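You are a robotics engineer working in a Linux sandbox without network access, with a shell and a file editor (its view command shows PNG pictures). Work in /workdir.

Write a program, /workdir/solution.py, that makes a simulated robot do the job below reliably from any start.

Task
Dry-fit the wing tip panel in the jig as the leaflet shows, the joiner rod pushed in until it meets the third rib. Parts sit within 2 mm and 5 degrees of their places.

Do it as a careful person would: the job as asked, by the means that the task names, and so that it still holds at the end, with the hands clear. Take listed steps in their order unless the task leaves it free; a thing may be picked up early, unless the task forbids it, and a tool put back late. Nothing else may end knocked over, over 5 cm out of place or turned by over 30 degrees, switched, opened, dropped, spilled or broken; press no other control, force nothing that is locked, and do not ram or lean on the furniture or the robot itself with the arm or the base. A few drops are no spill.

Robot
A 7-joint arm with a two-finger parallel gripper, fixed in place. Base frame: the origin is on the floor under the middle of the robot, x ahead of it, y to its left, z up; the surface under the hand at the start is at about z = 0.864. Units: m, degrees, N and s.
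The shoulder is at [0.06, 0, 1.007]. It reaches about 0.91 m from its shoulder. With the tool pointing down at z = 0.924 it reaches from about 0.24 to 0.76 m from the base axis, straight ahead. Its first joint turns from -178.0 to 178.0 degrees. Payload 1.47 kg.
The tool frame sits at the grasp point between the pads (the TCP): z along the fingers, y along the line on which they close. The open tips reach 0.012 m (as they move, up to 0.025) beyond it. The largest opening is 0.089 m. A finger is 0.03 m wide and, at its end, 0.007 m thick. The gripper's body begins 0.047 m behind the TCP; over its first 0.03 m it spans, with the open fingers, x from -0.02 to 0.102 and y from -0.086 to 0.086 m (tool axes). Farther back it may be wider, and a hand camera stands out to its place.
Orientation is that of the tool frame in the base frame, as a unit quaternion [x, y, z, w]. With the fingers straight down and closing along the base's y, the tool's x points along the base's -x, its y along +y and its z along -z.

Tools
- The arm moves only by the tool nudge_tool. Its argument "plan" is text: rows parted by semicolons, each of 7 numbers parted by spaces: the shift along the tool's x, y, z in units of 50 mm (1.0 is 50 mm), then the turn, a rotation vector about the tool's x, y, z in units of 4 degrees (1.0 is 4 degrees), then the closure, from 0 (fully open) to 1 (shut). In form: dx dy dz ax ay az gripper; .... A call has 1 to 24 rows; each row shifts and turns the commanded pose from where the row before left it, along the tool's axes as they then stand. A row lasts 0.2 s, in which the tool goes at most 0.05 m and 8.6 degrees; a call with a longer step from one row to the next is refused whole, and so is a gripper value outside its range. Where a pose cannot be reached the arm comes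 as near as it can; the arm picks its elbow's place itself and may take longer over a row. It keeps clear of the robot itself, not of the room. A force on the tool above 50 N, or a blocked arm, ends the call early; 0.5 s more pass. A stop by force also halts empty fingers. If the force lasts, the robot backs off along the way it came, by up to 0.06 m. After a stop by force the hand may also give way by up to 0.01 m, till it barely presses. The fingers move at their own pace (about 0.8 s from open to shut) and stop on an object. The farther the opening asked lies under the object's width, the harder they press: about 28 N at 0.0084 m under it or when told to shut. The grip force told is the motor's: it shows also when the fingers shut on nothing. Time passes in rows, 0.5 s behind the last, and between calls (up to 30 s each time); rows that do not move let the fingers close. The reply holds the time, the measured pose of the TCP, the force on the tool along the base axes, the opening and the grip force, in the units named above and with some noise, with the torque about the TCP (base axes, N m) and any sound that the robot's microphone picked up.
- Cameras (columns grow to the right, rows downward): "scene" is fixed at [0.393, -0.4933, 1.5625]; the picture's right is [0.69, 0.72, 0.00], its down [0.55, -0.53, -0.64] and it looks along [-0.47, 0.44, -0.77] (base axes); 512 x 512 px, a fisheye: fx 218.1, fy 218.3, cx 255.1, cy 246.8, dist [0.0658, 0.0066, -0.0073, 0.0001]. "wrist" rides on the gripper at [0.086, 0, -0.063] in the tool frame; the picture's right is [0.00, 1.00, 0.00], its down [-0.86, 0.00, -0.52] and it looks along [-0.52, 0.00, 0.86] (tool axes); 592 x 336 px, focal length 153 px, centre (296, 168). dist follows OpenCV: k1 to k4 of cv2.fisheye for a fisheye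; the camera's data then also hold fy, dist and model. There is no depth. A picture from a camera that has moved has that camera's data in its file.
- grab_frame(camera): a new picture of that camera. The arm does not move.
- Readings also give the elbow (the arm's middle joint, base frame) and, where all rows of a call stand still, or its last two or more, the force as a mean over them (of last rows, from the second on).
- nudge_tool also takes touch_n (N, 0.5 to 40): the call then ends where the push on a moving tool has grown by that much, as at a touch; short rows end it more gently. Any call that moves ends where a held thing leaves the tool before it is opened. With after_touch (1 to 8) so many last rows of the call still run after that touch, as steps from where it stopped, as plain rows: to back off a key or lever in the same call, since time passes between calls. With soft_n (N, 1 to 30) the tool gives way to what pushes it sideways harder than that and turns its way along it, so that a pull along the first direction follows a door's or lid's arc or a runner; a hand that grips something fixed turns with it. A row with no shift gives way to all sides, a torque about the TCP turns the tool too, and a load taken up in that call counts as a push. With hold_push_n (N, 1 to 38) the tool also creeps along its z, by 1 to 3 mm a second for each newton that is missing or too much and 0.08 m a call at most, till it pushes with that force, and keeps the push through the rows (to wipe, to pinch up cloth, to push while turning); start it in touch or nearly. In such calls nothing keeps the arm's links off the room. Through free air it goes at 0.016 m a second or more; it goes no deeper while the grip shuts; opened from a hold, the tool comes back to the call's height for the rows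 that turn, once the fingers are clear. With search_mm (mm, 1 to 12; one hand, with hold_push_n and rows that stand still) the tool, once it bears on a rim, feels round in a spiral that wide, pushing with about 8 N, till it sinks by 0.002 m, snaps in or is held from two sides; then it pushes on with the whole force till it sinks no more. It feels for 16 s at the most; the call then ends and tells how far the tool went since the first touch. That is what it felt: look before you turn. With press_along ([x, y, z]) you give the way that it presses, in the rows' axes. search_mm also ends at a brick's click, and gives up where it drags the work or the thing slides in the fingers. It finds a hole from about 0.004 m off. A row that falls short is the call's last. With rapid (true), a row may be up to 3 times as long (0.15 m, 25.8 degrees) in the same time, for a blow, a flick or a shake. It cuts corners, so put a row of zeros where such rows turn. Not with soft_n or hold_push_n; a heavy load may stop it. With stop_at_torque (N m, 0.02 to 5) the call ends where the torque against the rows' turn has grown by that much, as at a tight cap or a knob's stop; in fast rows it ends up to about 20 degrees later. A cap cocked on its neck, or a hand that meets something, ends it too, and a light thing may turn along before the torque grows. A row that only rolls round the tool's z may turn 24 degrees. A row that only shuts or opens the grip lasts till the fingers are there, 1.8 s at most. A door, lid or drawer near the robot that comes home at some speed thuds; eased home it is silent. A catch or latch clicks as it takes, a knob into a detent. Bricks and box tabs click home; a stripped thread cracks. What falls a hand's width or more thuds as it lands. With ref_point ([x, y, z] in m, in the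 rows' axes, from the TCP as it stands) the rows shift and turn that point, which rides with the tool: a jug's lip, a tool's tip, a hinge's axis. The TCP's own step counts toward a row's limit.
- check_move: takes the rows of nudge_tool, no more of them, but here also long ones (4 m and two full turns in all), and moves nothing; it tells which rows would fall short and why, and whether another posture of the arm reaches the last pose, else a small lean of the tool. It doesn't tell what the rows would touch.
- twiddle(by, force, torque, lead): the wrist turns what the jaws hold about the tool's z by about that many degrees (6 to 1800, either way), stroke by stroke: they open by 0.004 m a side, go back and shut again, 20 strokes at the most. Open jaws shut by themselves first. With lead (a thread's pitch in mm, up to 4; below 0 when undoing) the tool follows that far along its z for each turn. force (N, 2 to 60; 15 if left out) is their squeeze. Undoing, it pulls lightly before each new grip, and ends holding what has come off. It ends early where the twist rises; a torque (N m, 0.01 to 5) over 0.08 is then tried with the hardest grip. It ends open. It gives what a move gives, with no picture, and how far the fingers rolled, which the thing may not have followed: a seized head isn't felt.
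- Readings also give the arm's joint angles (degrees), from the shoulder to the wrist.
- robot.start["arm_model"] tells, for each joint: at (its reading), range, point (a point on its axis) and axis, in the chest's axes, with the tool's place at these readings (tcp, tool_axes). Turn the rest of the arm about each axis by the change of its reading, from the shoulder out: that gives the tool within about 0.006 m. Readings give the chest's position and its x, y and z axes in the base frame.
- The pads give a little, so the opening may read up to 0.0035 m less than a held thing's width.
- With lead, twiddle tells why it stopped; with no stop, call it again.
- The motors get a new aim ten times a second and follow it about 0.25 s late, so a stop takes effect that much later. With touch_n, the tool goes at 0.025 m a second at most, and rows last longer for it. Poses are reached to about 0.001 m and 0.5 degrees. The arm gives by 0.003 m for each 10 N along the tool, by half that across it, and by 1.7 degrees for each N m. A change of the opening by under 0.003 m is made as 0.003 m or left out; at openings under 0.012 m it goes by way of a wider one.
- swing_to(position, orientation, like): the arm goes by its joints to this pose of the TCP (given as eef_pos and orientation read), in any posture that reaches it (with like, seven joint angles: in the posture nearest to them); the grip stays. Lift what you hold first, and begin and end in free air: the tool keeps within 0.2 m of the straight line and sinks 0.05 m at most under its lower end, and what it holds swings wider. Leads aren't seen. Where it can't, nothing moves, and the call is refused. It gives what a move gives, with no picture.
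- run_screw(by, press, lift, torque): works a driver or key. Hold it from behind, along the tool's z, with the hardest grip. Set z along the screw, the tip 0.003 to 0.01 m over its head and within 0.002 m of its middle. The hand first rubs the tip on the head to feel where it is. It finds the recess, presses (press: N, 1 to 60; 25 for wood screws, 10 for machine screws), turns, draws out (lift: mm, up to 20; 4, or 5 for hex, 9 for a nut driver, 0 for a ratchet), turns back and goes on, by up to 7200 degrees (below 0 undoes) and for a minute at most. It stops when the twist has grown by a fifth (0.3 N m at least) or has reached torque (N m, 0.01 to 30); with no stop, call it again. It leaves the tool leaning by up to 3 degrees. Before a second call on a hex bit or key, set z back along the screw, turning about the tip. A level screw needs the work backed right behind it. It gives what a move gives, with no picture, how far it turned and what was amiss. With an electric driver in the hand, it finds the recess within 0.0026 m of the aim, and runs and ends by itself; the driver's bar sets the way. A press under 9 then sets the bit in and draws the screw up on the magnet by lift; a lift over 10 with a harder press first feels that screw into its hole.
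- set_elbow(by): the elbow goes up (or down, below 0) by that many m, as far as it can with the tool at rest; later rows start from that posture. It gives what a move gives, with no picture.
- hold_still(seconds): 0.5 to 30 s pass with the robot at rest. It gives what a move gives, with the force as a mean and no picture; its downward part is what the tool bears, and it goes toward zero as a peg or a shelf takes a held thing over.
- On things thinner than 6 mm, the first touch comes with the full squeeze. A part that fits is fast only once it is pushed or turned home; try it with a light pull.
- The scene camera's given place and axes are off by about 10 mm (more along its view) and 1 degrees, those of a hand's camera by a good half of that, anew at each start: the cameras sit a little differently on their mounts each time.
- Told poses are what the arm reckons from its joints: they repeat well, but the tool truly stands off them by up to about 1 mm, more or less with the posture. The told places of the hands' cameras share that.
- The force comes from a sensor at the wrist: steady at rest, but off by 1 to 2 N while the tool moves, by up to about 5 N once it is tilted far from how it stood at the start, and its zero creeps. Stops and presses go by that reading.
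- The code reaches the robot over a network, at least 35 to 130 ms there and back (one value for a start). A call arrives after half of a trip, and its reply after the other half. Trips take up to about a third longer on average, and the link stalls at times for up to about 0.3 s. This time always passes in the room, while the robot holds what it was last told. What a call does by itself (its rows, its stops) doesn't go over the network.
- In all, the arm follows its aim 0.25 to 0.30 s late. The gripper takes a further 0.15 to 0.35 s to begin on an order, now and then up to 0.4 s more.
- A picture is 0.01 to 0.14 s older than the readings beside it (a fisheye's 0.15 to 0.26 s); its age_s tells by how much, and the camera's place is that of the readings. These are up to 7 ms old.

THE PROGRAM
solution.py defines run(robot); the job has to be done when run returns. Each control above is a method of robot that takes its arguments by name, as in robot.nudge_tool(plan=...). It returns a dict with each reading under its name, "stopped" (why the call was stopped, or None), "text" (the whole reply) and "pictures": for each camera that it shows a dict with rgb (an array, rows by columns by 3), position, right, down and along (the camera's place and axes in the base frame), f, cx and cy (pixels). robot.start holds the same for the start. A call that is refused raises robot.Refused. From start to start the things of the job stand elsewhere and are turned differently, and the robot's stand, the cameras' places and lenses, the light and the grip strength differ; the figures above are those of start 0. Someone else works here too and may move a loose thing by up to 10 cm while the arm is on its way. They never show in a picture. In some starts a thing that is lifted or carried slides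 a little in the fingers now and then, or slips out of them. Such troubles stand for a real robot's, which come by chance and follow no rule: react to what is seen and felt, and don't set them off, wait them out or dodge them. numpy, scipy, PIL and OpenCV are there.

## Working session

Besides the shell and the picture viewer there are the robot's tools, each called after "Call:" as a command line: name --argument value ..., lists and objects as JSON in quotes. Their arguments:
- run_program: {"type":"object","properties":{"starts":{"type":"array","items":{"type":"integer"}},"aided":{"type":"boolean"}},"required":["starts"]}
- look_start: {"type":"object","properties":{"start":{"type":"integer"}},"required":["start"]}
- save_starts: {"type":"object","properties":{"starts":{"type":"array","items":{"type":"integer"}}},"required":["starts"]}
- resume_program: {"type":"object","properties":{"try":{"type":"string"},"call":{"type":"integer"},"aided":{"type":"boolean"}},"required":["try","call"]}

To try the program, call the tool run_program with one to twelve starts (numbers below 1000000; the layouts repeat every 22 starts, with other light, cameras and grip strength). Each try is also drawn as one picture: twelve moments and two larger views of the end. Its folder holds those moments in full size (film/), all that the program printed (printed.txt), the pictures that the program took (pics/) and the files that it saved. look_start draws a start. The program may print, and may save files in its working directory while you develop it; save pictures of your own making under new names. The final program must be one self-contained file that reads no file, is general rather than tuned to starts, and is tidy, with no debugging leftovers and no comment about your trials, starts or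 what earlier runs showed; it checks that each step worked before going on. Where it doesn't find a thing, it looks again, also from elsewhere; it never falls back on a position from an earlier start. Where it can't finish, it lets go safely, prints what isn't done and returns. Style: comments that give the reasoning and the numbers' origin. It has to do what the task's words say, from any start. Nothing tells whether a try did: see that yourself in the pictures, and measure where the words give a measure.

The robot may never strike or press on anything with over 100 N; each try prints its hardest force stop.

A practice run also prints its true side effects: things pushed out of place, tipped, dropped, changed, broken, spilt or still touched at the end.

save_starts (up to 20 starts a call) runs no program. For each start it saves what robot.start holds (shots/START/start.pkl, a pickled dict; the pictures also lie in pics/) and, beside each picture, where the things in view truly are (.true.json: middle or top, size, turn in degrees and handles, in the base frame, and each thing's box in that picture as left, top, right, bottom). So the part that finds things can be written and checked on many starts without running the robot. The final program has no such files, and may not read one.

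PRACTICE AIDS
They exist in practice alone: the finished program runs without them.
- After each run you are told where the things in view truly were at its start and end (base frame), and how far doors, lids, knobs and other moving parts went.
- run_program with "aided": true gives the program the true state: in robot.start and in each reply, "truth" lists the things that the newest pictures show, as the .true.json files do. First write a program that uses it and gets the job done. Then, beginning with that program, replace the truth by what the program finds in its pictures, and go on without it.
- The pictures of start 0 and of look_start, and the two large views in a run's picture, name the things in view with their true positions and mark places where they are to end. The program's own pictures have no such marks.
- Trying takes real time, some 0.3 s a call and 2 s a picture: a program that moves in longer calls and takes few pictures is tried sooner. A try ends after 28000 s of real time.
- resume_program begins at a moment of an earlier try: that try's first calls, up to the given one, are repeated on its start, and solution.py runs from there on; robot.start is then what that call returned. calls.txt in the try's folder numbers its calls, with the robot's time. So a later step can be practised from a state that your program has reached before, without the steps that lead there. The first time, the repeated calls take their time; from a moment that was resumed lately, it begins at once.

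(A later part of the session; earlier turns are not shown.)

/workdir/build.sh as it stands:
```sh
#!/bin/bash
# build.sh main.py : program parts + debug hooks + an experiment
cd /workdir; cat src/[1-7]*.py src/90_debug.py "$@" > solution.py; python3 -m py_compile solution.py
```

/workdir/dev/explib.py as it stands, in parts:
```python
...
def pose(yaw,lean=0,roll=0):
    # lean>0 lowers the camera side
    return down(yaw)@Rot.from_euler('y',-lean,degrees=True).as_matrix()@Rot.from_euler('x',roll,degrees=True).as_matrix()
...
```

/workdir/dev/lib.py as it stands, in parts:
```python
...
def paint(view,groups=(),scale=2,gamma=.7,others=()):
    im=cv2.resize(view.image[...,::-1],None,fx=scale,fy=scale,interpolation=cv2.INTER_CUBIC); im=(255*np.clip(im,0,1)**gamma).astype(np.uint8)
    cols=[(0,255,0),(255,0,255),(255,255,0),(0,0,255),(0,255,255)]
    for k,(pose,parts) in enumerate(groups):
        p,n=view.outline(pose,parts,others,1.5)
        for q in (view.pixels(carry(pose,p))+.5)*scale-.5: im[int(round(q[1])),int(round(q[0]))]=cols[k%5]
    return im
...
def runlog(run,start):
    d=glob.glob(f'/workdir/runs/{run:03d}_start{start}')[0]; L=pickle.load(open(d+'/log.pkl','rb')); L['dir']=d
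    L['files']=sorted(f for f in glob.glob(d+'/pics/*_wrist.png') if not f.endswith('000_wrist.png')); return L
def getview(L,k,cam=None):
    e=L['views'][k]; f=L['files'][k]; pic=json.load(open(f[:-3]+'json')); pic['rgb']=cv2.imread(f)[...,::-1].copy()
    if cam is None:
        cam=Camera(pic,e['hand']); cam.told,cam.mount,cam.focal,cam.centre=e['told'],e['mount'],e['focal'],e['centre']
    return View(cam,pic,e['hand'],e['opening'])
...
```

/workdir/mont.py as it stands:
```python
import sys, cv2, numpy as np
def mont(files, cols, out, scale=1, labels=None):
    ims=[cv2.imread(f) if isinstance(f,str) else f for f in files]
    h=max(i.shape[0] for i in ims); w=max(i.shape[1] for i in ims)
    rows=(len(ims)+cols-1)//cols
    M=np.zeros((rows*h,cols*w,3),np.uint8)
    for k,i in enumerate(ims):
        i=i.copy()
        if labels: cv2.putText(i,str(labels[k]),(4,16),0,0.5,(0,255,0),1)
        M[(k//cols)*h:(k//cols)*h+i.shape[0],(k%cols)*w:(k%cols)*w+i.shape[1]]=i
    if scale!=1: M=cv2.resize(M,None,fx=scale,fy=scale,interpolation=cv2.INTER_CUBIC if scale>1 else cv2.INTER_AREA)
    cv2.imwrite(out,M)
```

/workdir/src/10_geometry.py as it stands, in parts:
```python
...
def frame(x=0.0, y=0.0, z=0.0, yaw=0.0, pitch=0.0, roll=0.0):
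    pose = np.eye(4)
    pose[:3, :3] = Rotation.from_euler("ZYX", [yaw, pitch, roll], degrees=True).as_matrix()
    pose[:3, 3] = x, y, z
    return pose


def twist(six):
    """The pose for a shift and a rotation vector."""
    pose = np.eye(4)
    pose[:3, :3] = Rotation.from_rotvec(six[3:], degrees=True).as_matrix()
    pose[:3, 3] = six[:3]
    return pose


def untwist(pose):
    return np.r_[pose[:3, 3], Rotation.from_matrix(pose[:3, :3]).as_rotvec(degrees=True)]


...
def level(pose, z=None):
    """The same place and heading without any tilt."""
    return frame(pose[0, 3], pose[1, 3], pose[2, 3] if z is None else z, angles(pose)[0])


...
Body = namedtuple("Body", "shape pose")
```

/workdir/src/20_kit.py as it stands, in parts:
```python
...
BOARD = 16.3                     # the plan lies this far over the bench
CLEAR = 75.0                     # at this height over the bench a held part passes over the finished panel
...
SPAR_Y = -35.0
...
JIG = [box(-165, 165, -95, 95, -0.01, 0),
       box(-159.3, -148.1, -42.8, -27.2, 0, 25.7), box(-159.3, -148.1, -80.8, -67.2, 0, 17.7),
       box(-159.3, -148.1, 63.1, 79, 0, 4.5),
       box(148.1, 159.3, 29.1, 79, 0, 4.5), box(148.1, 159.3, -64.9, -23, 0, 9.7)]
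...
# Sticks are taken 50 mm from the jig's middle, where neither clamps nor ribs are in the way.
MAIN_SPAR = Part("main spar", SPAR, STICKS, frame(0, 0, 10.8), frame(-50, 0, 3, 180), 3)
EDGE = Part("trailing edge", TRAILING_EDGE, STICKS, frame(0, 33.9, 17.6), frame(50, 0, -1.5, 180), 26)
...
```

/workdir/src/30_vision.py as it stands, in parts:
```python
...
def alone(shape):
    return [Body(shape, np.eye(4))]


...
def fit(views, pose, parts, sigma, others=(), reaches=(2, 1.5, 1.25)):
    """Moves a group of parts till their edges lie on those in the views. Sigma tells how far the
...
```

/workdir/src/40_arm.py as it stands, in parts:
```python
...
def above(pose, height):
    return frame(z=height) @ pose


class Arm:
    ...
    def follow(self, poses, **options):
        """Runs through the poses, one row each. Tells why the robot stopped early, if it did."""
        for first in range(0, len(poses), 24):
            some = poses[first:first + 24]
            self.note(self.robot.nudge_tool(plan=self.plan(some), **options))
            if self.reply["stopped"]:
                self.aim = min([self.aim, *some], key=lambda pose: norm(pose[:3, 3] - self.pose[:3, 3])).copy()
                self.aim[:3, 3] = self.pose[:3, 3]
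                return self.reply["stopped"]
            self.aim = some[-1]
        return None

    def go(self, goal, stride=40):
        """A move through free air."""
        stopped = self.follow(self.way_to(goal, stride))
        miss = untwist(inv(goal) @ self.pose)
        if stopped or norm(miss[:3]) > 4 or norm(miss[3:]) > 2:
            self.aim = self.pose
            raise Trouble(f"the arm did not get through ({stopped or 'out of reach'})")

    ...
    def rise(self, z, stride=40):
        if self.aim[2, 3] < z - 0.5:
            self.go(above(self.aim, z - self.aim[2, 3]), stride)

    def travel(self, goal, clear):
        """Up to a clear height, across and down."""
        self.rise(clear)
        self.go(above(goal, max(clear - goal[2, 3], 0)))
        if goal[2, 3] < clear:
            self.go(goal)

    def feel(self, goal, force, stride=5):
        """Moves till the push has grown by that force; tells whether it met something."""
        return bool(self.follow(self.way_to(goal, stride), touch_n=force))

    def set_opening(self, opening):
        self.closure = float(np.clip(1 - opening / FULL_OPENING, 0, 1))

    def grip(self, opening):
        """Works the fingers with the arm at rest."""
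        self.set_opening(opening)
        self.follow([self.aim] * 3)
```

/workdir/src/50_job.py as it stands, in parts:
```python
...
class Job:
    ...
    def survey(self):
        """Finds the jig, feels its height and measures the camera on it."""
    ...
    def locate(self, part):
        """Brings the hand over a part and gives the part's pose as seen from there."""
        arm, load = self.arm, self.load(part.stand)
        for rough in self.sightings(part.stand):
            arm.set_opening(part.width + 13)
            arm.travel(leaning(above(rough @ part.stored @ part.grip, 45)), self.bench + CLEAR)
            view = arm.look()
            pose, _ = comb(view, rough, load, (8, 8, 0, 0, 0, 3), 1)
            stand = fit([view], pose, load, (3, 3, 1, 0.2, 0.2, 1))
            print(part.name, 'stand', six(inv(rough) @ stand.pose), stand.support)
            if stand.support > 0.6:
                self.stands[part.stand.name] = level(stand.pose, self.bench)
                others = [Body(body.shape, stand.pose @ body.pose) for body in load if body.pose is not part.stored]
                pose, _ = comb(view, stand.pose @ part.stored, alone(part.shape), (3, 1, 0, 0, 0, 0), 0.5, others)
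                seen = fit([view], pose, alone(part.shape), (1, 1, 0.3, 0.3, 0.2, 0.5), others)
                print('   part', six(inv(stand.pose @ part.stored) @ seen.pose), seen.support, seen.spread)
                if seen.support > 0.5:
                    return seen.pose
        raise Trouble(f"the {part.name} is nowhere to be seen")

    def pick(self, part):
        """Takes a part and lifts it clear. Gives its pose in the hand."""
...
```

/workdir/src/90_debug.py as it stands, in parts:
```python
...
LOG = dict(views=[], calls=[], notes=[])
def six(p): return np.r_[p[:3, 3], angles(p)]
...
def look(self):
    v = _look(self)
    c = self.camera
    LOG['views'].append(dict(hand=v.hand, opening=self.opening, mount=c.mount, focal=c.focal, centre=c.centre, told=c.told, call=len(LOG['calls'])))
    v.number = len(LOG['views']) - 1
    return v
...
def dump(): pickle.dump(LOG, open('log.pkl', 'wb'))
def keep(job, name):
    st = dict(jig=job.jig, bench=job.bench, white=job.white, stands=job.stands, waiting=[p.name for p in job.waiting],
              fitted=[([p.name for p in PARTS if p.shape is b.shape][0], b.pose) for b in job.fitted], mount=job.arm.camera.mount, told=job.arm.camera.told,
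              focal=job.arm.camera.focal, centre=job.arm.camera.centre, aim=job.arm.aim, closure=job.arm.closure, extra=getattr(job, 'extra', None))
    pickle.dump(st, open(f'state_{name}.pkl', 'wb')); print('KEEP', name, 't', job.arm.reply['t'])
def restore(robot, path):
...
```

Call:
run_program --starts '[0,8,20]' --aided true

```text
start 0: the program ran to its end; ended at 35 s after 19 calls; force stops 0; side effects: wj trailing is still touched; picture: runs/012_start0/film.png
truly, at the start (base frame, m): slotted main spar middle [0.282, 0.33, 0.884], turned -48.0 degrees; notched trailing edge middle [0.307, 0.353, 0.886], turned -48.0 degrees; bored root rib middle [0.566, 0.118, 0.886], turned -72.0 degrees; bored root rib middle [0.54, 0.198, 0.886], turned -72.0 degrees; outer rib middle [0.532, 0.225, 0.886], turned -72.0 degrees; outer rib middle [0.549, 0.172, 0.886], turned -72.0 degrees; outer rib middle [0.558, 0.145, 0.886], turned -72.0 degrees; outer rib middle [0.575, 0.092, 0.886], turned -72.0 degrees; slotted tip block middle [0.028, 0.746, 0.877], turned 132.0 degrees; leading edge dowel middle [0.246, 0.299, 0.883], turned -48.0 degrees; square top spar middle [0.264, 0.314, 0.883], turned -48.0 degrees; carbon joiner rod middle [0.146, 0.624, 0.884], turned -19.0 degrees; rib holder middle [0.551, 0.158, 0.872], turned -72.0 degrees; stick rest middle [0.28, 0.329, 0.873], turned -48.0 degrees; wing panel leaflet middle [0.617, 0.576, 1.179], turned -45.0 degrees; waxed paper carton middle [0.686, 0.432, 0.889], turned -51.0 degrees
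truly, at the end (base frame, m): slotted main spar middle [0.282, 0.33, 0.884], turned -48.0 degrees; notched trailing edge middle [0.307, 0.353, 0.886], turned -48.0 degrees; bored root rib middle [0.566, 0.118, 0.886], turned -72.0 degrees; bored root rib middle [0.54, 0.198, 0.886], turned -72.0 degrees; outer rib middle [0.532, 0.225, 0.886], turned -72.0 degrees; outer rib middle [0.549, 0.172, 0.886], turned -72.0 degrees; outer rib middle [0.558, 0.145, 0.886], turned -72.0 degrees; outer rib middle [0.575, 0.092, 0.886], turned -72.0 degrees; slotted tip block middle [0.028, 0.746, 0.877], turned 132.0 degrees; leading edge dowel middle [0.246, 0.299, 0.883], turned -48.0 degrees; square top spar middle [0.264, 0.314, 0.883], turned -48.0 degrees; stick rest middle [0.28, 0.329, 0.873], turned -48.0 degrees; upper right workbench drawer middle [0.354, 0.399, 0.72], slid to 0.0 (shut 0.0, open 0.3); lower right workbench drawer middle [0.354, 0.399, 0.626], slid to 0.0 (shut 0.0, open 0.3); rib holder middle [0.551, 0.158, 0.872], turned -72.0 degrees; waxed paper carton middle [0.686, 0.432, 0.889], turned -51.0 degrees
truly, parts that move: upper right workbench drawer slides from 0 (shut) to 300 (open) mm: 0 at the start, 0 to 0 on the way, 0 at the end; lower right workbench drawer slides from 0 (shut) to 300 (open) mm: 0 at the start, 0 to 0 on the way, 0 at the end
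main spar stand [ 0.14  0.65  0.02  0.04 -0.11  0.42] 0.8148148148148148
   part [-0.99  0.07 -0.1   0.    0.1   0.14] 0.977491961414791 [0.14 0.05 0.21 0.16 0.14 0.02]
Traceback (most recent call last):
  File "solution.py", line 791, in run
    held = job.pick(part); print('held', six(inv(held)))
  File "solution.py", line 743, in pick
    raise Trouble(f"the fingers met something over the {part.name}")
<run_path>.Trouble: the fingers met something over the main spar

start 8: the program ran to its end; ended at 34 s after 19 calls; force stops 0; side effects: wj trailing is still touched; picture: runs/012_start8/film.png
truly, at the start (base frame, m): slotted main spar middle [0.132, 0.476, 0.884], turned -50.0 degrees; notched trailing edge middle [0.158, 0.498, 0.886], turned -50.0 degrees; bored root rib middle [0.398, 0.259, 0.886], turned -56.0 degrees; bored root rib middle [0.351, 0.329, 0.886], turned -56.0 degrees; outer rib middle [0.335, 0.352, 0.886], turned -56.0 degrees; outer rib middle [0.366, 0.306, 0.886], turned -56.0 degrees; outer rib middle [0.382, 0.283, 0.886], turned -56.0 degrees; outer rib middle [0.413, 0.236, 0.886], turned -56.0 degrees; slotted tip block middle [0.059, 0.777, 0.877], turned 130.0 degrees; leading edge dowel middle [0.096, 0.446, 0.883], turned -50.0 degrees; square top spar middle [0.114, 0.461, 0.883], turned -50.0 degrees; carbon joiner rod middle [-0.058, 0.635, 0.884], turned -32.0 degrees; stick rest middle [0.131, 0.475, 0.873], turned -50.0 degrees; joiner rest middle [-0.058, 0.636, 0.873], turned -32.0 degrees
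truly, at the end (base frame, m): slotted main spar middle [0.132, 0.476, 0.884], turned -50.0 degrees; notched trailing edge middle [0.158, 0.498, 0.886], turned -50.0 degrees; bored root rib middle [0.398, 0.259, 0.886], turned -56.0 degrees; bored root rib middle [0.351, 0.329, 0.886], turned -56.0 degrees; outer rib middle [0.335, 0.352, 0.886], turned -56.0 degrees; outer rib middle [0.366, 0.306, 0.886], turned -56.0 degrees; outer rib middle [0.382, 0.283, 0.886], turned -56.0 degrees; outer rib middle [0.413, 0.236, 0.886], turned -56.0 degrees; slotted tip block middle [0.059, 0.777, 0.877], turned 130.0 degrees; leading edge dowel middle [0.096, 0.446, 0.883], turned -50.0 degrees; square top spar middle [0.114, 0.461, 0.883], turned -50.0 degrees; carbon joiner rod middle [-0.058, 0.635, 0.884], turned -32.0 degrees; stick rest middle [0.131, 0.475, 0.873], turned -50.0 degrees; joiner rest middle [-0.058, 0.636, 0.873], turned -32.0 degrees; rib holder middle [0.372, 0.293, 0.872], turned -56.0 degrees; waxed paper carton middle [0.544, 0.573, 0.889], turned -51.0 degrees
main spar stand [-0.11 -0.01  0.47 -0.04 -0.    0.35] 0.82559456398641
   part [-0.03 -0.01 -0.03 -0.01  0.09 -0.02] 0.987220447284345 [0.1  0.05 0.2  0.16 0.12 0.02]
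Traceback (most recent call last):
  File "solution.py", line 791, in run
    held = job.pick(part); print('held', six(inv(held)))
  File "solution.py", line 743, in pick
    raise Trouble(f"the fingers met something over the {part.name}")
<run_path>.Trouble: the fingers met something over the main spar

start 20: the program ran to its end; ended at 35 s after 19 calls; force stops 0; side effects: wj trailing is still touched; picture: runs/012_start20/film.png
truly, at the start (base frame, m): slotted main spar middle [0.285, 0.389, 0.884], turned -37.0 degrees; notched trailing edge middle [0.306, 0.416, 0.886], turned -37.0 degrees; bored root rib middle [0.643, 0.316, 0.886], turned -12.0 degrees; bored root rib middle [0.561, 0.333, 0.886], turned -12.0 degrees; outer rib middle [0.533, 0.339, 0.886], turned -12.0 degrees; outer rib middle [0.588, 0.327, 0.886], turned -12.0 degrees; outer rib middle [0.615, 0.321, 0.886], turned -12.0 degrees; outer rib middle [0.67, 0.31, 0.886], turned -12.0 degrees; slotted tip block middle [0.154, 0.762, 0.877], turned -8.0 degrees; leading edge dowel middle [0.257, 0.351, 0.883], turned -37.0 degrees; square top spar middle [0.271, 0.37, 0.883], turned -37.0 degrees; carbon joiner rod middle [0.063, 0.556, 0.884], turned -53.0 degrees
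truly, at the end (base frame, m): slotted main spar middle [0.285, 0.389, 0.884], turned -37.0 degrees; notched trailing edge middle [0.306, 0.416, 0.886], turned -37.0 degrees; bored root rib middle [0.643, 0.316, 0.886], turned -12.0 degrees; bored root rib middle [0.561, 0.333, 0.886], turned -12.0 degrees; outer rib middle [0.533, 0.339, 0.886], turned -12.0 degrees; outer rib middle [0.588, 0.327, 0.886], turned -12.0 degrees; outer rib middle [0.615, 0.321, 0.886], turned -12.0 degrees; outer rib middle [0.67, 0.31, 0.886], turned -12.0 degrees; slotted tip block middle [0.154, 0.762, 0.877], turned -8.0 degrees; leading edge dowel middle [0.257, 0.351, 0.883], turned -37.0 degrees; square top spar middle [0.271, 0.37, 0.883], turned -37.0 degrees; carbon joiner rod middle [0.063, 0.556, 0.884], turned -53.0 degrees; stick rest middle [0.284, 0.388, 0.873], turned -37.0 degrees; joiner rest middle [0.064, 0.557, 0.873], turned -53.0 degrees; rib holder middle [0.601, 0.322, 0.872], turned -12.0 degrees; waxed paper carton middle [0.651, 0.537, 0.889], turned -51.0 degrees
main spar stand [-0.11  0.19 -0.22  0.11  0.04  0.38] 0.7696759259259259
   part [-0.89  0.13  0.08 -0.04 -0.03  0.55] 0.9558359621451105 [0.14 0.05 0.21 0.17 0.13 0.02]
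Traceback (most recent call last):
  File "solution.py", line 791, in run
    held = job.pick(part); print('held', six(inv(held)))
  File "solution.py", line 743, in pick
    raise Trouble(f"the fingers met something over the {part.name}")
<run_path>.Trouble: the fingers met something over the main spar
```

```bash
cd /workdir; cat > /tmp/a.py <<'E'
exec(open('/workdir/dev/lib.py').read())
for s in (0,8,20):
    L=runlog(12,s)
    for c in L['calls'][-3:]: print(c['eef_pos'],c['grip_width'],c['contact_force'],c['torque'],c['stopped'])
    print(L['jig'][2,3]-BOARD)
print(L['calls'][-1]['text'])
L=runlog(12,0)
f=sorted(glob.glob(L['dir']+'/film/*'));print(f)
mont([paint(getview(L,len(L['views'])-1),scale=2),cv2.imread(f[-1])],1,'v/a.png')
E
python3 /tmp/a.py
```

```text
[0.2486, 0.3666, 0.9486] 0.0156 [0.3, -0.7, 1.0] [0.1, 0.04, 0.0] None
[0.2485, 0.3667, 0.9314] 0.0156 [-0.3, -0.2, 0.4] [0.03, -0.06, 0.0] None
[0.249, 0.3674, 0.907] 0.0156 [-0.5, -0.8, 1.1] [0.08, -0.05, 0.0] stopped in row 6: the force on the tool changed by as much as was asked; the commanded pose now lies on the row's line, as far along as the tool got
863.7989263476204
[0.0999, 0.5142, 0.9481] 0.0163 [0.3, 0.2, 0.4] [-0.03, 0.05, 0.0] None
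[0.1003, 0.5145, 0.9316] 0.0163 [0.1, 0.4, 0.8] [-0.03, 0.02, 0.01] None
[0.1004, 0.5144, 0.9067] 0.0163 [0.0, 0.1, 1.0] [0.05, 0.02, 0.01] stopped in row 6: the force on the tool changed by as much as was asked; the commanded pose now lies on the row's line, as far along as the tool got
863.5017441305718
[0.245, 0.4184, 0.9484] 0.0156 [0.3, 0.1, 0.4] [-0.01, 0.06, 0.0] None
[0.2444, 0.4198, 0.931] 0.0156 [-0.3, 0.2, 0.0] [-0.03, -0.04, 0.0] None
[0.2449, 0.4197, 0.9067] 0.0156 [0.2, 0.1, 1.2] [0.0, 0.02, 0.0] stopped in row 6: the force on the tool changed by as much as was asked; the commanded pose now lies on the row's line, as far along as the tool got
863.6001412414159
t: 34.6
eef_pos: [0.2449, 0.4197, 0.9067]
orientation: [0.316, 0.949, 0.001, 0.001]
contact_force: [0.2, 0.1, 1.2]
torque: [0.0, 0.02, 0.0]
grip_width: 0.0156
grasp_force: 0.0
joint angles: [59.6, 2.0, 6.7, 125.1, -0.4, 52.9, -76.5]
elbow: [0.0858, 0.057, 1.2978]
joints allow a turn about the tool's z of: [250.0, -90.0]
chest position: [0.0, 0.0, 1.007]
chest axes: [[1.0, 0.0, 0.0], [0.0, 1.0, 0.0], [0.0, 0.0, 1.0]]
stopped in row 6: the force on the tool changed by as much as was asked; the commanded pose now lies on the row's line, as far along as the tool got
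['/workdir/runs/012_start0/film/00_0s.png', '/workdir/runs/012_start0/film/01_9s.png', '/workdir/runs/012_start0/film/02_9s.png', '/workdir/runs/012_start0/film/03_15s.png', '/workdir/runs/012_start0/film/04_15s.png', '/workdir/runs/012_start0/film/05_20s.png', '/workdir/runs/012_start0/film/06_20s.png', '/workdir/runs/012_start0/film/07_26s.png', '/workdir/runs/012_start0/film/08_26s.png', '/workdir/runs/012_start0/film/09_31s.png', '/workdir/runs/012_start0/film/10_31s.png', '/workdir/runs/012_start0/film/11_35s.png']
```

View /workdir/runs/012_start0/film.png

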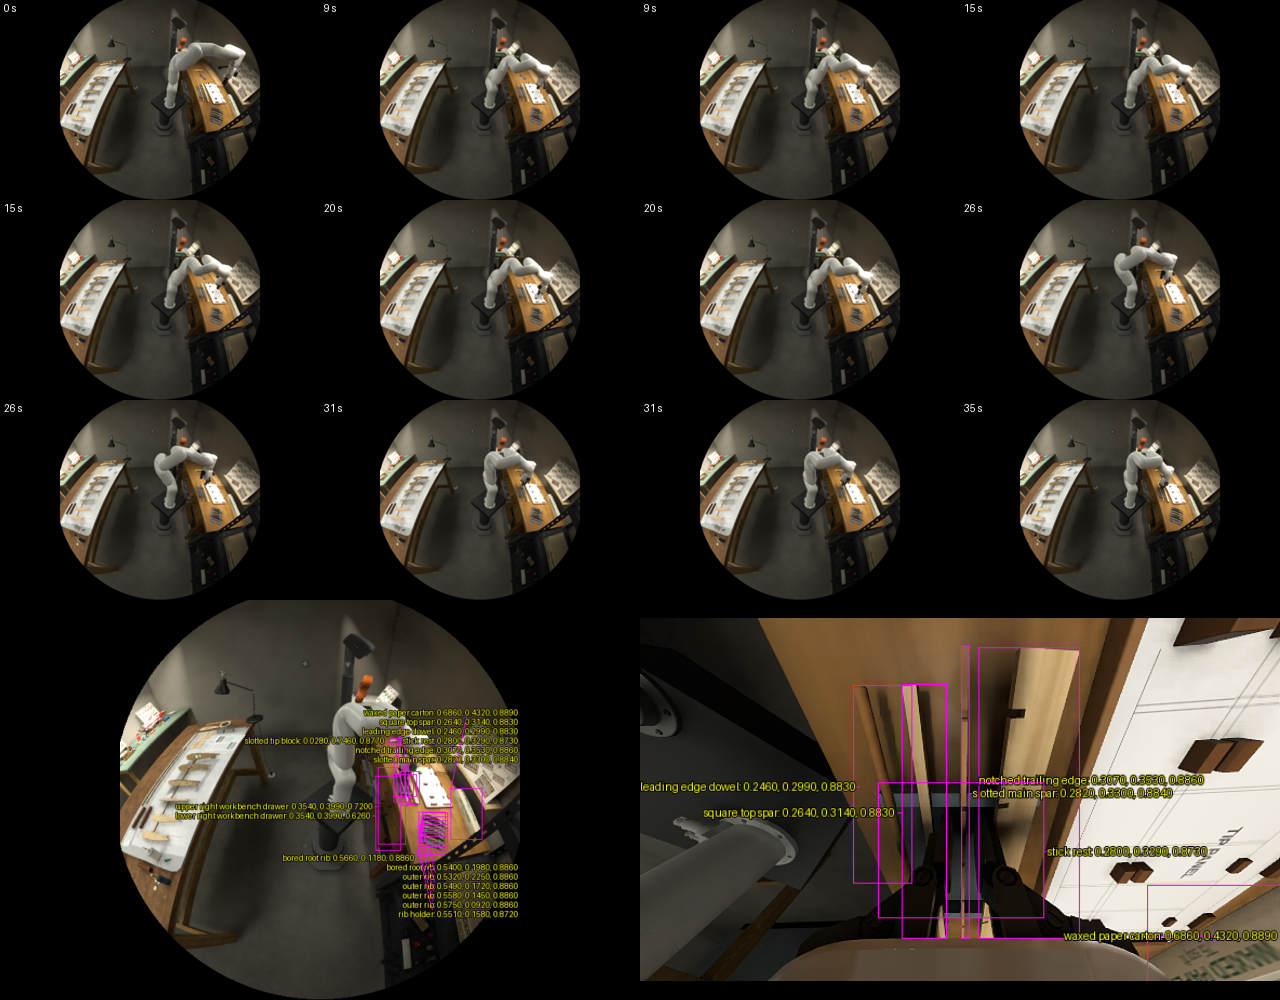

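```bash
cd /workdir; cat > exp/e3.py <<'E'
def run(robot):
    job = Job(robot); arm = job.arm
    try:
        job.survey(); J = job.jig; LOG['jig'] = J
        for opening in (16, 0):
            arm.set_opening(opening)
            arm.travel(J @ frame(-153.7, 5, 30, 180), job.bench + CLEAR)
            for d in (1.5, 3, 5, 7, 10, 14, 18, 23):
                arm.go(J @ frame(-153.7, -27.2 + opening / 2 + 24, 25.7 - d, 180))
                arm.feel(J @ frame(-153.7, -27.2, 25.7 - d, 180), 1.5)
                p = six(inv(J) @ arm.pose); print('thick', opening, round(25.7 - p[2], 1), round(p[1] + 27.2 - arm.opening / 2, 1), arm.opening, arm.force)
        for yaw in (90,):
            arm.travel(J @ frame(-153.7, 0, 30, yaw), job.bench + 60)
            for d in (1.5, 3, 5, 7, 10, 14, 18, 23):
                arm.go(J @ frame(-153.7, -5, 25.7 - d, yaw))
                arm.feel(J @ frame(-153.7, -27.2, 25.7 - d, yaw), 1.5)
                p = six(inv(J) @ arm.pose); print('half width', round(25.7 - p[2], 1), round(p[1] + 27.2, 1), arm.force)
        arm.rise(job.bench + CLEAR)
    except Exception: traceback.print_exc()
    dump()
E
./build.sh exp/e3.py
```

```text
(no output)
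```

Call:
run_program --starts '[2]' --aided true

```text
start 2: the program ran to its end; ended at 92 s after 69 calls; force stops 0; side effects: none; picture: runs/013_start2/film.png
truly, at the start (base frame, m): slotted main spar middle [0.197, 0.34, 0.884], turned -48.0 degrees; notched trailing edge middle [0.223, 0.362, 0.886], turned -48.0 degrees; bored root rib middle [0.528, 0.238, 0.886], turned -36.0 degrees; bored root rib middle [0.46, 0.288, 0.886], turned -36.0 degrees; outer rib middle [0.437, 0.304, 0.886], turned -36.0 degrees; outer rib middle [0.483, 0.271, 0.886], turned -36.0 degrees; outer rib middle [0.506, 0.255, 0.886], turned -36.0 degrees; outer rib middle [0.551, 0.222, 0.886], turned -36.0 degrees; slotted tip block middle [0.075, 0.724, 0.877], turned 169.0 degrees; leading edge dowel middle [0.162, 0.308, 0.883], turned -48.0 degrees; square top spar middle [0.179, 0.324, 0.883], turned -48.0 degrees; carbon joiner rod middle [0.018, 0.508, 0.884], turned -59.0 degrees; stick rest middle [0.196, 0.338, 0.873], turned -48.0 degrees; wing panel leaflet middle [0.524, 0.61, 1.179], turned -45.0 degrees; joiner rest middle [0.018, 0.509, 0.873], turned -59.0 degrees; rib holder middle [0.493, 0.261, 0.872], turned -36.0 degrees
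truly, at the end (base frame, m): slotted main spar middle [0.197, 0.34, 0.884], turned -48.0 degrees; notched trailing edge middle [0.223, 0.362, 0.886], turned -48.0 degrees; bored root rib middle [0.528, 0.238, 0.886], turned -36.0 degrees; bored root rib middle [0.46, 0.288, 0.886], turned -36.0 degrees; outer rib middle [0.437, 0.304, 0.886], turned -36.0 degrees; outer rib middle [0.483, 0.271, 0.886], turned -36.0 degrees; outer rib middle [0.506, 0.255, 0.886], turned -36.0 degrees; outer rib middle [0.551, 0.222, 0.886], turned -36.0 degrees; slotted tip block middle [0.075, 0.724, 0.877], turned 169.0 degrees; leading edge dowel middle [0.162, 0.308, 0.883], turned -48.0 degrees; square top spar middle [0.179, 0.324, 0.883], turned -48.0 degrees; carbon joiner rod middle [0.018, 0.508, 0.884], turned -59.0 degrees; joiner rest middle [0.018, 0.509, 0.873], turned -59.0 degrees; stick rest middle [0.196, 0.338, 0.873], turned -48.0 degrees; upper right workbench drawer middle [0.248, 0.434, 0.72], slid to 0.0 (shut 0.0, open 0.3); balsa sheet middle [0.103, 0.909, 0.872], turned -43.0 degrees
truly, parts that move: upper right workbench drawer slides from 0 (shut) to 300 (open) mm: 0 at the start, 0 to 0 on the way, 0 at the end; lower right workbench drawer slides from 0 (shut) to 300 (open) mm: 0 at the start, 0 to 0 on the way, 0 at the end
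thick 16 2.7 8.3 15.5 [ 0.8  0.7 -0.8]
thick 16 2.2 8.3 15.5 [ 0.5  0.9 -0.4]
thick 16 4.3 8.3 15.8 [ 0.4  0.2 -0.6]
thick 16 7.4 14.7 15.8 [-0.2 -0.5  0.4]
thick 16 9.5 15.0 15.5 [ 0.5  1.1 -0.3]
thick 16 15.2 14.9 15.5 [ 1.   1.9 -1.1]
thick 16 17.7 14.8 15.5 [ 0.9  1.7 -0.9]
thick 16 22.7 15.0 15.5 [ 0.7  0.3 -0.5]
thick 0 1.1 6.7 0.0 [0.1 0.2 0. ]
thick 0 2.5 7.1 0.0 [0.  0.1 0. ]
thick 0 5.5 7.3 0.0 [ 0.6  0.4 -0.7]
thick 0 6.8 7.2 0.0 [ 0.7  0.9 -1.1]
thick 0 10.2 14.0 0.0 [ 0.8  1.2 -1.3]
thick 0 14.0 13.9 0.0 [ 0.8  1.5 -1.5]
thick 0 17.3 13.7 0.0 [ 0.1  0.5 -0.6]
thick 0 23.5 14.1 0.0 [ 0.5  0.9 -1.1]
half width 1.3 15.8 [ 0.5  0.2 -0.2]
half width 2.2 15.7 [ 0.2  0.5 -0.6]
half width 5.5 15.6 [0.3 0.9 0.3]
half width 7.0 15.9 [0.3 0.9 0.1]
half width 10.5 15.9 [ 0.4  0.7 -0.2]
half width 14.6 15.7 [0.3 0.  0.1]
half width 18.1 15.8 [ 0.5  0.7 -0.5]
half width 23.1 15.7 [ 0.5  0.5 -0.7]
```

```bash
cd /workdir; sed -i 's/frame(0, 0, 10.8), frame(-50, 0, 3, 180), 3)/frame(0, 0, 10.8), frame(-50, 0, 9.5, 180), 3)/' src/20_kit.py; sed -i 's/arm.set_opening(part.width + 13)/arm.set_opening(part.width + 11)/' src/50_job.py
cat > exp/e2.py <<'E'
def run(robot):
    job = Job(robot); arm = job.arm
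    try:
        job.survey(); J = job.jig; LOG['jig'] = J
        part = MAIN_SPAR
        held = job.pick(part); print('held', six(inv(held)))
        goal = J @ frame(0, SPAR_Y, 0)
        arm.travel(above(goal, 30) @ part.grip, job.bench + CLEAR)
        view = arm.look()
        h = inv(part.grip); h[0, 3], h[2, 3] = held[0, 3], held[2, 3]
        jig = fit([view], J, alone(JIG), (1, 1, .5, .15, .15, .3), [Body(part.shape, arm.pose @ h)])
        print('jig', six(inv(J) @ jig.pose), jig.support, jig.spread)
        f = fit([view], view.hand @ h, alone(part.shape), (1, .5, .5, .3, .5, .3))
        print('inhand', six(inv(view.hand @ h) @ f.pose), f.support, f.spread)
        job.extra = dict(held=inv(view.hand) @ f.pose, jig=jig.pose); LOG['held'] = job.extra
        keep(job, 'spar')
        held = job.extra['held']; J = jig.pose
        goal = level(J, job.jig[2, 3]) @ frame(0, SPAR_Y, 0)
        def tell(s): print(s, six(inv(goal) @ arm.pose @ held), arm.force, arm.torque, arm.opening)
        arm.go(above(goal, 28) @ inv(held)); tell('over')
        for k in range(3):
            t = arm.feel(above(goal, -3) @ inv(held), 2); tell(f'feel {t}')
            arm.look()
            if (inv(goal) @ arm.pose @ held)[2, 3] < 1.5: break
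            arm.go(above(arm.aim, 3))
        arm.grip(14); tell('open')
        arm.rise(job.bench + CLEAR); view = arm.look()
        jig = fit([view], J, alone(JIG), (1, 1, .5, .15, .15, .3), [Body(part.shape, goal)])
        f = fit([view], jig.pose @ frame(0, SPAR_Y), alone(part.shape), (1, .5, .5, .3, .5, .3), [Body(JIG, jig.pose)])
        print('end', six(inv(jig.pose) @ f.pose), f.support, f.spread)
    except Exception: traceback.print_exc()
    dump()
E
./build.sh exp/e2.py
```

```text
(no output)
```

Call:
run_program --starts '[0,8,20]' --aided true

```text
start 0: the program ran to its end; ended at 56 s after 31 calls; force stops 0; side effects: none; picture: runs/014_start0/film.png
truly, at the start (base frame, m): slotted main spar middle [0.282, 0.33, 0.884], turned -48.0 degrees; notched trailing edge middle [0.307, 0.353, 0.886], turned -48.0 degrees; bored root rib middle [0.566, 0.118, 0.886], turned -72.0 degrees; bored root rib middle [0.54, 0.198, 0.886], turned -72.0 degrees; outer rib middle [0.532, 0.225, 0.886], turned -72.0 degrees; outer rib middle [0.549, 0.172, 0.886], turned -72.0 degrees; outer rib middle [0.558, 0.145, 0.886], turned -72.0 degrees; outer rib middle [0.575, 0.092, 0.886], turned -72.0 degrees; slotted tip block middle [0.028, 0.746, 0.877], turned 132.0 degrees; leading edge dowel middle [0.246, 0.299, 0.883], turned -48.0 degrees; square top spar middle [0.264, 0.314, 0.883], turned -48.0 degrees; carbon joiner rod middle [0.146, 0.624, 0.884], turned -19.0 degrees; rib holder middle [0.551, 0.158, 0.872], turned -72.0 degrees; stick rest middle [0.28, 0.329, 0.873], turned -48.0 degrees; wing panel leaflet middle [0.617, 0.576, 1.179], turned -45.0 degrees; waxed paper carton middle [0.686, 0.432, 0.889],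 turned -51.0 degrees
truly, at the end (base frame, m): slotted main spar middle [0.385, 0.428, 0.889], turned -45.0 degrees; notched trailing edge middle [0.307, 0.353, 0.886], turned -48.0 degrees; bored root rib middle [0.566, 0.118, 0.886], turned -72.0 degrees; bored root rib middle [0.54, 0.198, 0.886], turned -72.0 degrees; outer rib middle [0.532, 0.225, 0.886], turned -72.0 degrees; outer rib middle [0.549, 0.172, 0.886], turned -72.0 degrees; outer rib middle [0.558, 0.145, 0.886], turned -72.0 degrees; outer rib middle [0.575, 0.092, 0.886], turned -72.0 degrees; slotted tip block middle [0.028, 0.746, 0.877], turned 132.0 degrees; leading edge dowel middle [0.247, 0.299, 0.883], turned -48.0 degrees; square top spar middle [0.264, 0.315, 0.883], turned -48.0 degrees; carbon joiner rod middle [0.146, 0.624, 0.884], turned -19.0 degrees; stick rest middle [0.281, 0.329, 0.873], turned -48.0 degrees; upper right workbench drawer middle [0.354, 0.399, 0.72], slid to 0.0 (shut 0.0, open 0.3); joiner rest middle [0.146, 0.625, 0.873], turned -19.0 degrees; wing panel leaflet middle [0.617, 0.576, 1.179], turned -45.0 degrees
truly, parts that move: upper right workbench drawer slides from 0 (shut) to 300 (open) mm: 0 at the start, 0 to 0 on the way, 0 at the end; lower right workbench drawer slides from 0 (shut) to 300 (open) mm: 0 at the start, 0 to 0 on the way, 0 at the end
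main spar stand [-0.46  0.27 -0.24  0.02  0.09  0.36] 0.7782426778242678
   part [-0.11 -0.02 -0.29  0.    0.01 -0.1 ] 0.9800995024875622 [0.1  0.1  0.2  0.29 0.13 0.03]
   grip 2.9 [0.  0.  0.3] [-0.29 -0.75  0.11  0.12  0.1  -0.05]
   lifted 2.9 [-0.1  0.  -0.1]
held [ -49.71    0.75    9.61 -179.88    0.1    -0.05]
jig [ 0.2   0.26  0.1  -0.01 -0.06 -0.1 ] 0.9090909090909091 [0.02 0.04 0.06 0.03 0.03 0.01]
inhand [ 0.43 -0.25 -0.31 -0.18  0.03  0.03] 0.9308510638297872 [0.07 0.09 0.4  0.15 0.24 0.04]
KEEP spar t 50.2
over [ 0.23  0.1  27.39  0.02 -0.07  0.07] [-0.1 -0.2  0.3] [ 0.03 -0.01  0.  ] 2.9
feel True [-0.61 -0.04 -0.71  0.02 -0.07  0.07] [-0.2 -0.2  0.6] [ 0.02 -0.01 -0.06] 2.9
open [-0.61 -0.04 -0.71  0.02 -0.07  0.07] [-0.3 -0.3  0.1] [ 0.05 -0.05  0.  ] 14.1
end [ -1.11 -34.89  -0.08   0.02   0.02  -0.06] 0.9543568464730291 [0.17 0.08 0.28 0.26 0.18 0.02]

start 8: the program ran to its end; ended at 58 s after 38 calls; force stops 0; side effects: none; picture: runs/014_start8/film.png
truly, at the start (base frame, m): slotted main spar middle [0.132, 0.476, 0.884], turned -50.0 degrees; notched trailing edge middle [0.158, 0.498, 0.886], turned -50.0 degrees; bored root rib middle [0.398, 0.259, 0.886], turned -56.0 degrees; bored root rib middle [0.351, 0.329, 0.886], turned -56.0 degrees; outer rib middle [0.335, 0.352, 0.886], turned -56.0 degrees; outer rib middle [0.366, 0.306, 0.886], turned -56.0 degrees; outer rib middle [0.382, 0.283, 0.886], turned -56.0 degrees; outer rib middle [0.413, 0.236, 0.886], turned -56.0 degrees; slotted tip block middle [0.059, 0.777, 0.877], turned 130.0 degrees; leading edge dowel middle [0.096, 0.446, 0.883], turned -50.0 degrees; square top spar middle [0.114, 0.461, 0.883], turned -50.0 degrees; carbon joiner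 rod middle [-0.058, 0.635, 0.884], turned -32.0 degrees; stick rest middle [0.131, 0.475, 0.873], turned -50.0 degrees; joiner rest middle [-0.058, 0.636, 0.873], turned -32.0 degrees
truly, at the end (base frame, m): slotted main spar middle [0.245, 0.568, 0.894], turned -45.0 degrees; notched trailing edge middle [0.158, 0.498, 0.886], turned -50.0 degrees; bored root rib middle [0.398, 0.259, 0.886], turned -56.0 degrees; bored root rib middle [0.351, 0.329, 0.886], turned -56.0 degrees; outer rib middle [0.335, 0.352, 0.886], turned -56.0 degrees; outer rib middle [0.366, 0.306, 0.886], turned -56.0 degrees; outer rib middle [0.382, 0.283, 0.886], turned -56.0 degrees; outer rib middle [0.413, 0.236, 0.886], turned -56.0 degrees; slotted tip block middle [0.059, 0.777, 0.877], turned 130.0 degrees; leading edge dowel middle [0.096, 0.446, 0.883], turned -50.0 degrees; square top spar middle [0.114, 0.461, 0.883], turned -50.0 degrees; carbon joiner rod middle [-0.058, 0.635, 0.884], turned -32.0 degrees; stick rest middle [0.131, 0.475, 0.873], turned -50.0 degrees; joiner rest middle [-0.058, 0.636, 0.873], turned -32.0 degrees; wing panel leaflet middle [0.476, 0.717, 1.179], turned -45.0 degrees; waxed paper carton middle [0.544, 0.573, 0.889], turned -51.0 degrees
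main spar stand [-0.31  0.27 -0.03 -0.01  0.16  0.41] 0.7828106852497096
   part [-0.81 -0.13 -0.15  0.02 -0.14 -0.41] 0.9640522875816994 [0.14 0.05 0.21 0.17 0.13 0.02]
   grip 3.0 [0.1 0.  0.2] [-0.44 -0.13 -0.3   0.13  0.1  -0.05]
   lifted 3.0 [0.  0.1 0.6]
held [ -49.56    0.13    9.2  -179.87    0.1    -0.05]
jig [-0.23  0.23  0.51 -0.01  0.03 -0.09] 0.9147398843930635 [0.01 0.04 0.05 0.03 0.02 0.01]
inhand [ 0.02  0.01  0.24 -0.07  0.31 -0.19] 0.9259259259259259 [0.2  0.09 0.37 0.14 0.31 0.04]
KEEP spar t 47.0
over [-0.07 -0.42 27.26 -0.24  0.19  0.11] [0.  0.  0.2] [0.   0.02 0.  ] 3.0
feel True [-0.14 -0.49  8.46 -0.24  0.19  0.11] [ 0.1 -0.1  0.1] [0.01 0.01 0.  ] 3.0
feel True [ 0.   -0.49  7.06 -0.24  0.19  0.11] [ 0.  -0.2  0.2] [0.04 0.01 0.  ] 3.0
feel True [-0.33  0.04  7.8  -0.13  0.15  0.01] [-0.7 -0.9 -0.2] [-0.04  0.02  0.06] 3.3
open [ 0.38  0.46 11.4  -0.13  0.15  0.01] [0.  0.  0.2] [ 0.01  0.   -0.01] 14.1
end [  0.96 -34.87   0.41   0.06   0.19  -0.01] 0.8711864406779661 [0.14 0.06 0.31 0.18 0.18 0.02]

start 20: the program ran to its end; ended at 58 s after 38 calls; force stops 0; side effects: none; picture: runs/014_start20/film.png
truly, at the start (base frame, m): slotted main spar middle [0.285, 0.389, 0.884], turned -37.0 degrees; notched trailing edge middle [0.306, 0.416, 0.886], turned -37.0 degrees; bored root rib middle [0.643, 0.316, 0.886], turned -12.0 degrees; bored root rib middle [0.561, 0.333, 0.886], turned -12.0 degrees; outer rib middle [0.533, 0.339, 0.886], turned -12.0 degrees; outer rib middle [0.588, 0.327, 0.886], turned -12.0 degrees; outer rib middle [0.615, 0.321, 0.886], turned -12.0 degrees; outer rib middle [0.67, 0.31, 0.886], turned -12.0 degrees; slotted tip block middle [0.154, 0.762, 0.877], turned -8.0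 degrees; leading edge dowel middle [0.257, 0.351, 0.883], turned -37.0 degrees; square top spar middle [0.271, 0.37, 0.883], turned -37.0 degrees; carbon joiner rod middle [0.063, 0.556, 0.884], turned -53.0 degrees
truly, at the end (base frame, m): slotted main spar middle [0.35, 0.534, 0.889], turned -45.0 degrees; notched trailing edge middle [0.306, 0.416, 0.886], turned -37.0 degrees; bored root rib middle [0.643, 0.316, 0.886], turned -12.0 degrees; bored root rib middle [0.561, 0.333, 0.886], turned -12.0 degrees; outer rib middle [0.533, 0.339, 0.886], turned -12.0 degrees; outer rib middle [0.588, 0.327, 0.886], turned -12.0 degrees; outer rib middle [0.615, 0.321, 0.886], turned -12.0 degrees; outer rib middle [0.67, 0.31, 0.886], turned -12.0 degrees; slotted tip block middle [0.154, 0.762, 0.877], turned -8.0 degrees; leading edge dowel middle [0.257, 0.351, 0.883], turned -37.0 degrees; square top spar middle [0.271, 0.37, 0.883], turned -37.0 degrees; carbon joiner rod middle [0.063, 0.556, 0.884], turned -53.0 degrees; stick rest middle [0.284, 0.388, 0.873], turned -37.0 degrees; joiner rest middle [0.064, 0.557, 0.873], turned -53.0 degrees; wing panel leaflet middle [0.582, 0.674, 1.179], turned -46.0 degrees; waxed paper carton middle [0.651, 0.537, 0.889], turned -51.0 degrees
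main spar stand [ 0.07  0.5  -0.32  0.08  0.14  0.35] 0.7614457831325301
   part [-0.22  0.13 -0.2  -0.03 -0.08  0.41] 0.9166666666666666 [0.13 0.05 0.21 0.18 0.13 0.02]
   grip 2.7 [ 0.1 -0.2  0.3] [-0.2   0.06 -0.4   0.03  0.04  0.11]
   lifted 2.7 [0.  0.  0.2]
held [ -49.8    -0.06    9.1  -179.97    0.04    0.11]
jig [-0.05  0.38  0.28 -0.05 -0.03 -0.1 ] 0.903177004538578 [0.02 0.04 0.06 0.03 0.03 0.01]
inhand [ 0.03  0.38 -0.29  0.15 -0.01  0.39] 0.9222222222222223 [0.07 0.1  0.39 0.16 0.23 0.05]
KEEP spar t 47.9
over [-0.79  0.02 27.73  0.46  0.06  0.24] [0.5 0.  0.2] [0.01 0.08 0.  ] 2.7
feel True [-1.18 -0.18 24.67  0.46  0.01  0.13] [0.3 0.1 0.4] [0.   0.05 0.01] 2.7
feel True [0.56 0.8  8.93 0.46 0.06 0.24] [0.  0.4 0. ] [ 0.03  0.11 -0.03] 2.7
feel True [0.49 0.73 8.33 0.46 0.06 0.24] [ 0.3  0.  -0.1] [ 0.02  0.06 -0.01] 2.7
open [ 0.14  0.01 11.74 -0.01  0.16  0.2 ] [0.4 0.  0.3] [0.   0.07 0.  ] 14.0
end [  0.02 -35.31  -0.25  -0.04  -0.07  -0.04] 0.8765432098765432 [0.12 0.09 0.27 0.27 0.16 0.03]
```

```bash
cd /workdir; tail -16 runs/014_start8/calls.txt; cat > exp/e4.py <<'E'
def run(robot):
    job = restore(robot, '014_start8/state_spar.pkl'); arm = job.arm
    try:
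        held = job.extra['held']; J = job.extra['jig']
        goal = level(J, job.jig[2, 3]) @ frame(0, SPAR_Y, 0)
        def tell(s): print(s, six(inv(goal) @ arm.pose @ held), goal[:3, :3].T @ arm.force, goal[:3, :3].T @ arm.torque, arm.opening)
        arm.go(goal @ frame(4, 0, 13) @ inv(held)); tell('over')
        arm.feel(goal @ frame(-4, 0, 13) @ inv(held), 1.5); tell('post')
        arm.go(goal @ frame(4, 0, 13) @ inv(held)); tell('over')
        for z in (10, 9, 8, 7, 6, 5, 4):
            arm.follow([goal @ frame(4, 0, z) @ inv(held)] * 3); tell(f'z {z}')
        for z in (6, 8, 10, 12):
            arm.follow([goal @ frame(4, 0, z) @ inv(held)] * 3); tell(f'z {z}')
        arm.look()
    except Exception: traceback.print_exc()
    dump()
E
./build.sh exp/e4.py
```

```text
23 46.2 s nudge_tool
24 47.0 s nudge_tool
25 47.1 s grab_frame
26 48.0 s nudge_tool
27 49.9 s nudge_tool
28 50.0 s grab_frame
29 50.8 s nudge_tool
30 52.0 s nudge_tool
31 52.1 s grab_frame
32 52.9 s nudge_tool
33 54.0 s nudge_tool
34 54.1 s grab_frame
35 54.9 s nudge_tool
36 56.5 s nudge_tool
37 58.1 s nudge_tool
38 58.2 s grab_frame
```

Call:
resume_program --try "014_start8" --call 24

```text
start 8: the program ran to its end; ended at 64 s after 15 calls; force stops 0; side effects: wj spar is still touched; picture: runs/015_start8/film.png
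truly, at the start (base frame, m): slotted main spar middle [0.132, 0.476, 0.884], turned -50.0 degrees; notched trailing edge middle [0.158, 0.498, 0.886], turned -50.0 degrees; bored root rib middle [0.398, 0.259, 0.886], turned -56.0 degrees; bored root rib middle [0.351, 0.329, 0.886], turned -56.0 degrees; outer rib middle [0.335, 0.352, 0.886], turned -56.0 degrees; outer rib middle [0.366, 0.306, 0.886], turned -56.0 degrees; outer rib middle [0.382, 0.283, 0.886], turned -56.0 degrees; outer rib middle [0.413, 0.236, 0.886], turned -56.0 degrees; slotted tip block middle [0.059, 0.777, 0.877], turned 130.0 degrees; leading edge dowel middle [0.096, 0.446, 0.883], turned -50.0 degrees; square top spar middle [0.114, 0.461, 0.883], turned -50.0 degrees; carbon joiner rod middle [-0.058, 0.635, 0.884], turned -32.0 degrees; stick rest middle [0.131, 0.475, 0.873], turned -50.0 degrees; joiner rest middle [-0.058, 0.636, 0.873], turned -32.0 degrees
truly, at the end (base frame, m): slotted main spar middle [0.248, 0.565, 0.902], turned -45.0 degrees; notched trailing edge middle [0.158, 0.498, 0.886], turned -50.0 degrees; bored root rib middle [0.351, 0.329, 0.886], turned -56.0 degrees; outer rib middle [0.335, 0.352, 0.886], turned -56.0 degrees; outer rib middle [0.366, 0.306, 0.886], turned -56.0 degrees; outer rib middle [0.382, 0.283, 0.886], turned -56.0 degrees; slotted tip block middle [0.059, 0.777, 0.877], turned 130.0 degrees; leading edge dowel middle [0.096, 0.446, 0.883], turned -50.0 degrees; square top spar middle [0.114, 0.461, 0.883], turned -50.0 degrees; carbon joiner rod middle [-0.058, 0.635, 0.884], turned -32.0 degrees; stick rest middle [0.131, 0.475, 0.873], turned -50.0 degrees; joiner rest middle [-0.058, 0.636, 0.873], turned -32.0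 degrees; waxed paper carton middle [0.544, 0.573, 0.889], turned -51.0 degrees; wing panel leaflet middle [0.476, 0.717, 1.179], turned -45.0 degrees; rib holder middle [0.372, 0.293, 0.872], turned -56.0 degrees; balsa sheet middle [0.068, 1.015, 0.872], turned -43.0 degrees
truly, parts that move: upper right workbench drawer slides from 0 (shut) to 300 (open) mm: 0 at the start, 0 to 0 on the way, 0 at the end; lower right workbench drawer slides from 0 (shut) to 300 (open) mm: 0 at the start, 0 to 0 on the way, 0 at the end
over [ 3.77  0.25 12.1   0.27  0.15  0.01] [-0.28 -0.14  0.1 ] [ 0.01 -0.01  0.  ] 3.0
post [-1.32  0.67 11.5   0.27  0.15  0.01] [ 0.57 -0.14  0.  ] [0.01 0.01 0.01] 3.0
over [ 3.7  -0.38 13.5   0.27  0.15  0.01] [ 0.07 -0.07  0.  ] [0.01 0.01 0.  ] 3.0
z 10 [ 3.77 -0.17 10.1   0.27  0.15  0.01] [ 0.07 -0.21  0.2 ] [0.01 0.03 0.  ] 3.0
z 9 [ 3.56 -0.24  9.5   0.27  0.15  0.01] [ 0.07 -0.07  0.4 ] [ 0.02 -0.01  0.  ] 3.0
z 8 [ 3.99  0.03  9.02  0.27 -0.11 -0.01] [-0.07 -0.07  1.  ] [ 0.01 -0.12  0.  ] 3.0
z 7 [ 3.99 -0.3   8.51  0.27 -0.22  0.03] [-0.42 -0.    1.5 ] [-0.01 -0.23  0.01] 3.0
z 6 [ 4.14 -0.26  8.44  0.27 -0.36 -0.03] [-0.71  0.56  2.6 ] [ 0.01 -0.26  0.  ] 3.0
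z 5 [ 4.36 -0.18  6.54  0.12 -0.37 -0.03] [-0.57  0.85  1.8 ] [ 0.04 -0.27 -0.02] 3.0
z 4 [ 4.43 -0.11  6.14  0.12 -0.37 -0.03] [-0.57  0.71  2.2 ] [ 0.03 -0.27 -0.02] 3.0
z 6 [ 4.7  -0.1   6.82  0.12 -0.11 -0.01] [0.42 0.28 0.7 ] [ 0.02 -0.09 -0.03] 3.0
z 8 [3.28 0.04 8.7  0.27 0.15 0.01] [0.  0.  0.2] [-0.    0.01  0.  ] 3.0
z 10 [ 4.48  0.11 11.    0.27  0.15  0.01] [0. 0. 0.] [-0.    0.01  0.  ] 3.0
z 12 [ 4.34 -0.03 12.6   0.27  0.15  0.01] [-0.07 -0.07  0.  ] [0.01 0.01 0.  ] 3.0
```

```bash
cd /workdir; python3 - <<'E'
s=open('src/40_arm.py').read()
old=s[s.index('            if self.reply["stopped"]:\n                self.aim = min'):s.index('            self.aim = some[-1]')]
new='''            if self.reply["stopped"]:
                # After a touch the commanded pose stays on the rows' line, as far along as the hand got.
                line = [before @ twist(share * untwist(inv(before) @ after))
                        for before, after in zip([self.aim, *some], some) for share in np.linspace(0, 1, 51)]
                nearest = min(line, key=lambda pose: norm(pose[:3, 3] - self.pose[:3, 3]))
                self.aim = nearest if "row's line" in self.reply["stopped"] else self.pose
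                return self.reply["stopped"]
'''
s=s.replace(old,new); open('src/40_arm.py','w').write(s)
E
cat > exp/e4.py <<'E'
def run(robot):
    job = restore(robot, '014_start8/state_spar.pkl'); arm = job.arm
    try:
        A = arm.aim.copy()
        def tell(s): print(s, (arm.pose - arm.aim)[:3, 3], (arm.pose - A)[:3, 3], np.array(arm.reply['joint angles']))
        for k in range(2): arm.follow([arm.aim] * 3); tell('still')
        for k in range(6): arm.follow([above(arm.aim, 1)]); tell('z+1')
        for k in range(4): arm.follow([above(arm.aim, .3)]); tell('z+.3')
        for k in range(8): arm.follow([frame(.2) @ arm.aim]); tell('x+.2')
        for k in range(4): arm.follow([above(arm.aim, -3)], touch_n=2); tell('z-3 t')
        for k in range(3): arm.follow([above(arm.aim, 3)], soft_n=20); tell('z+3 soft')
        print(arm.reply['text'])
    except Exception: traceback.print_exc()
    dump()
E
./build.sh exp/e4.py
```

```text
(no output)
```

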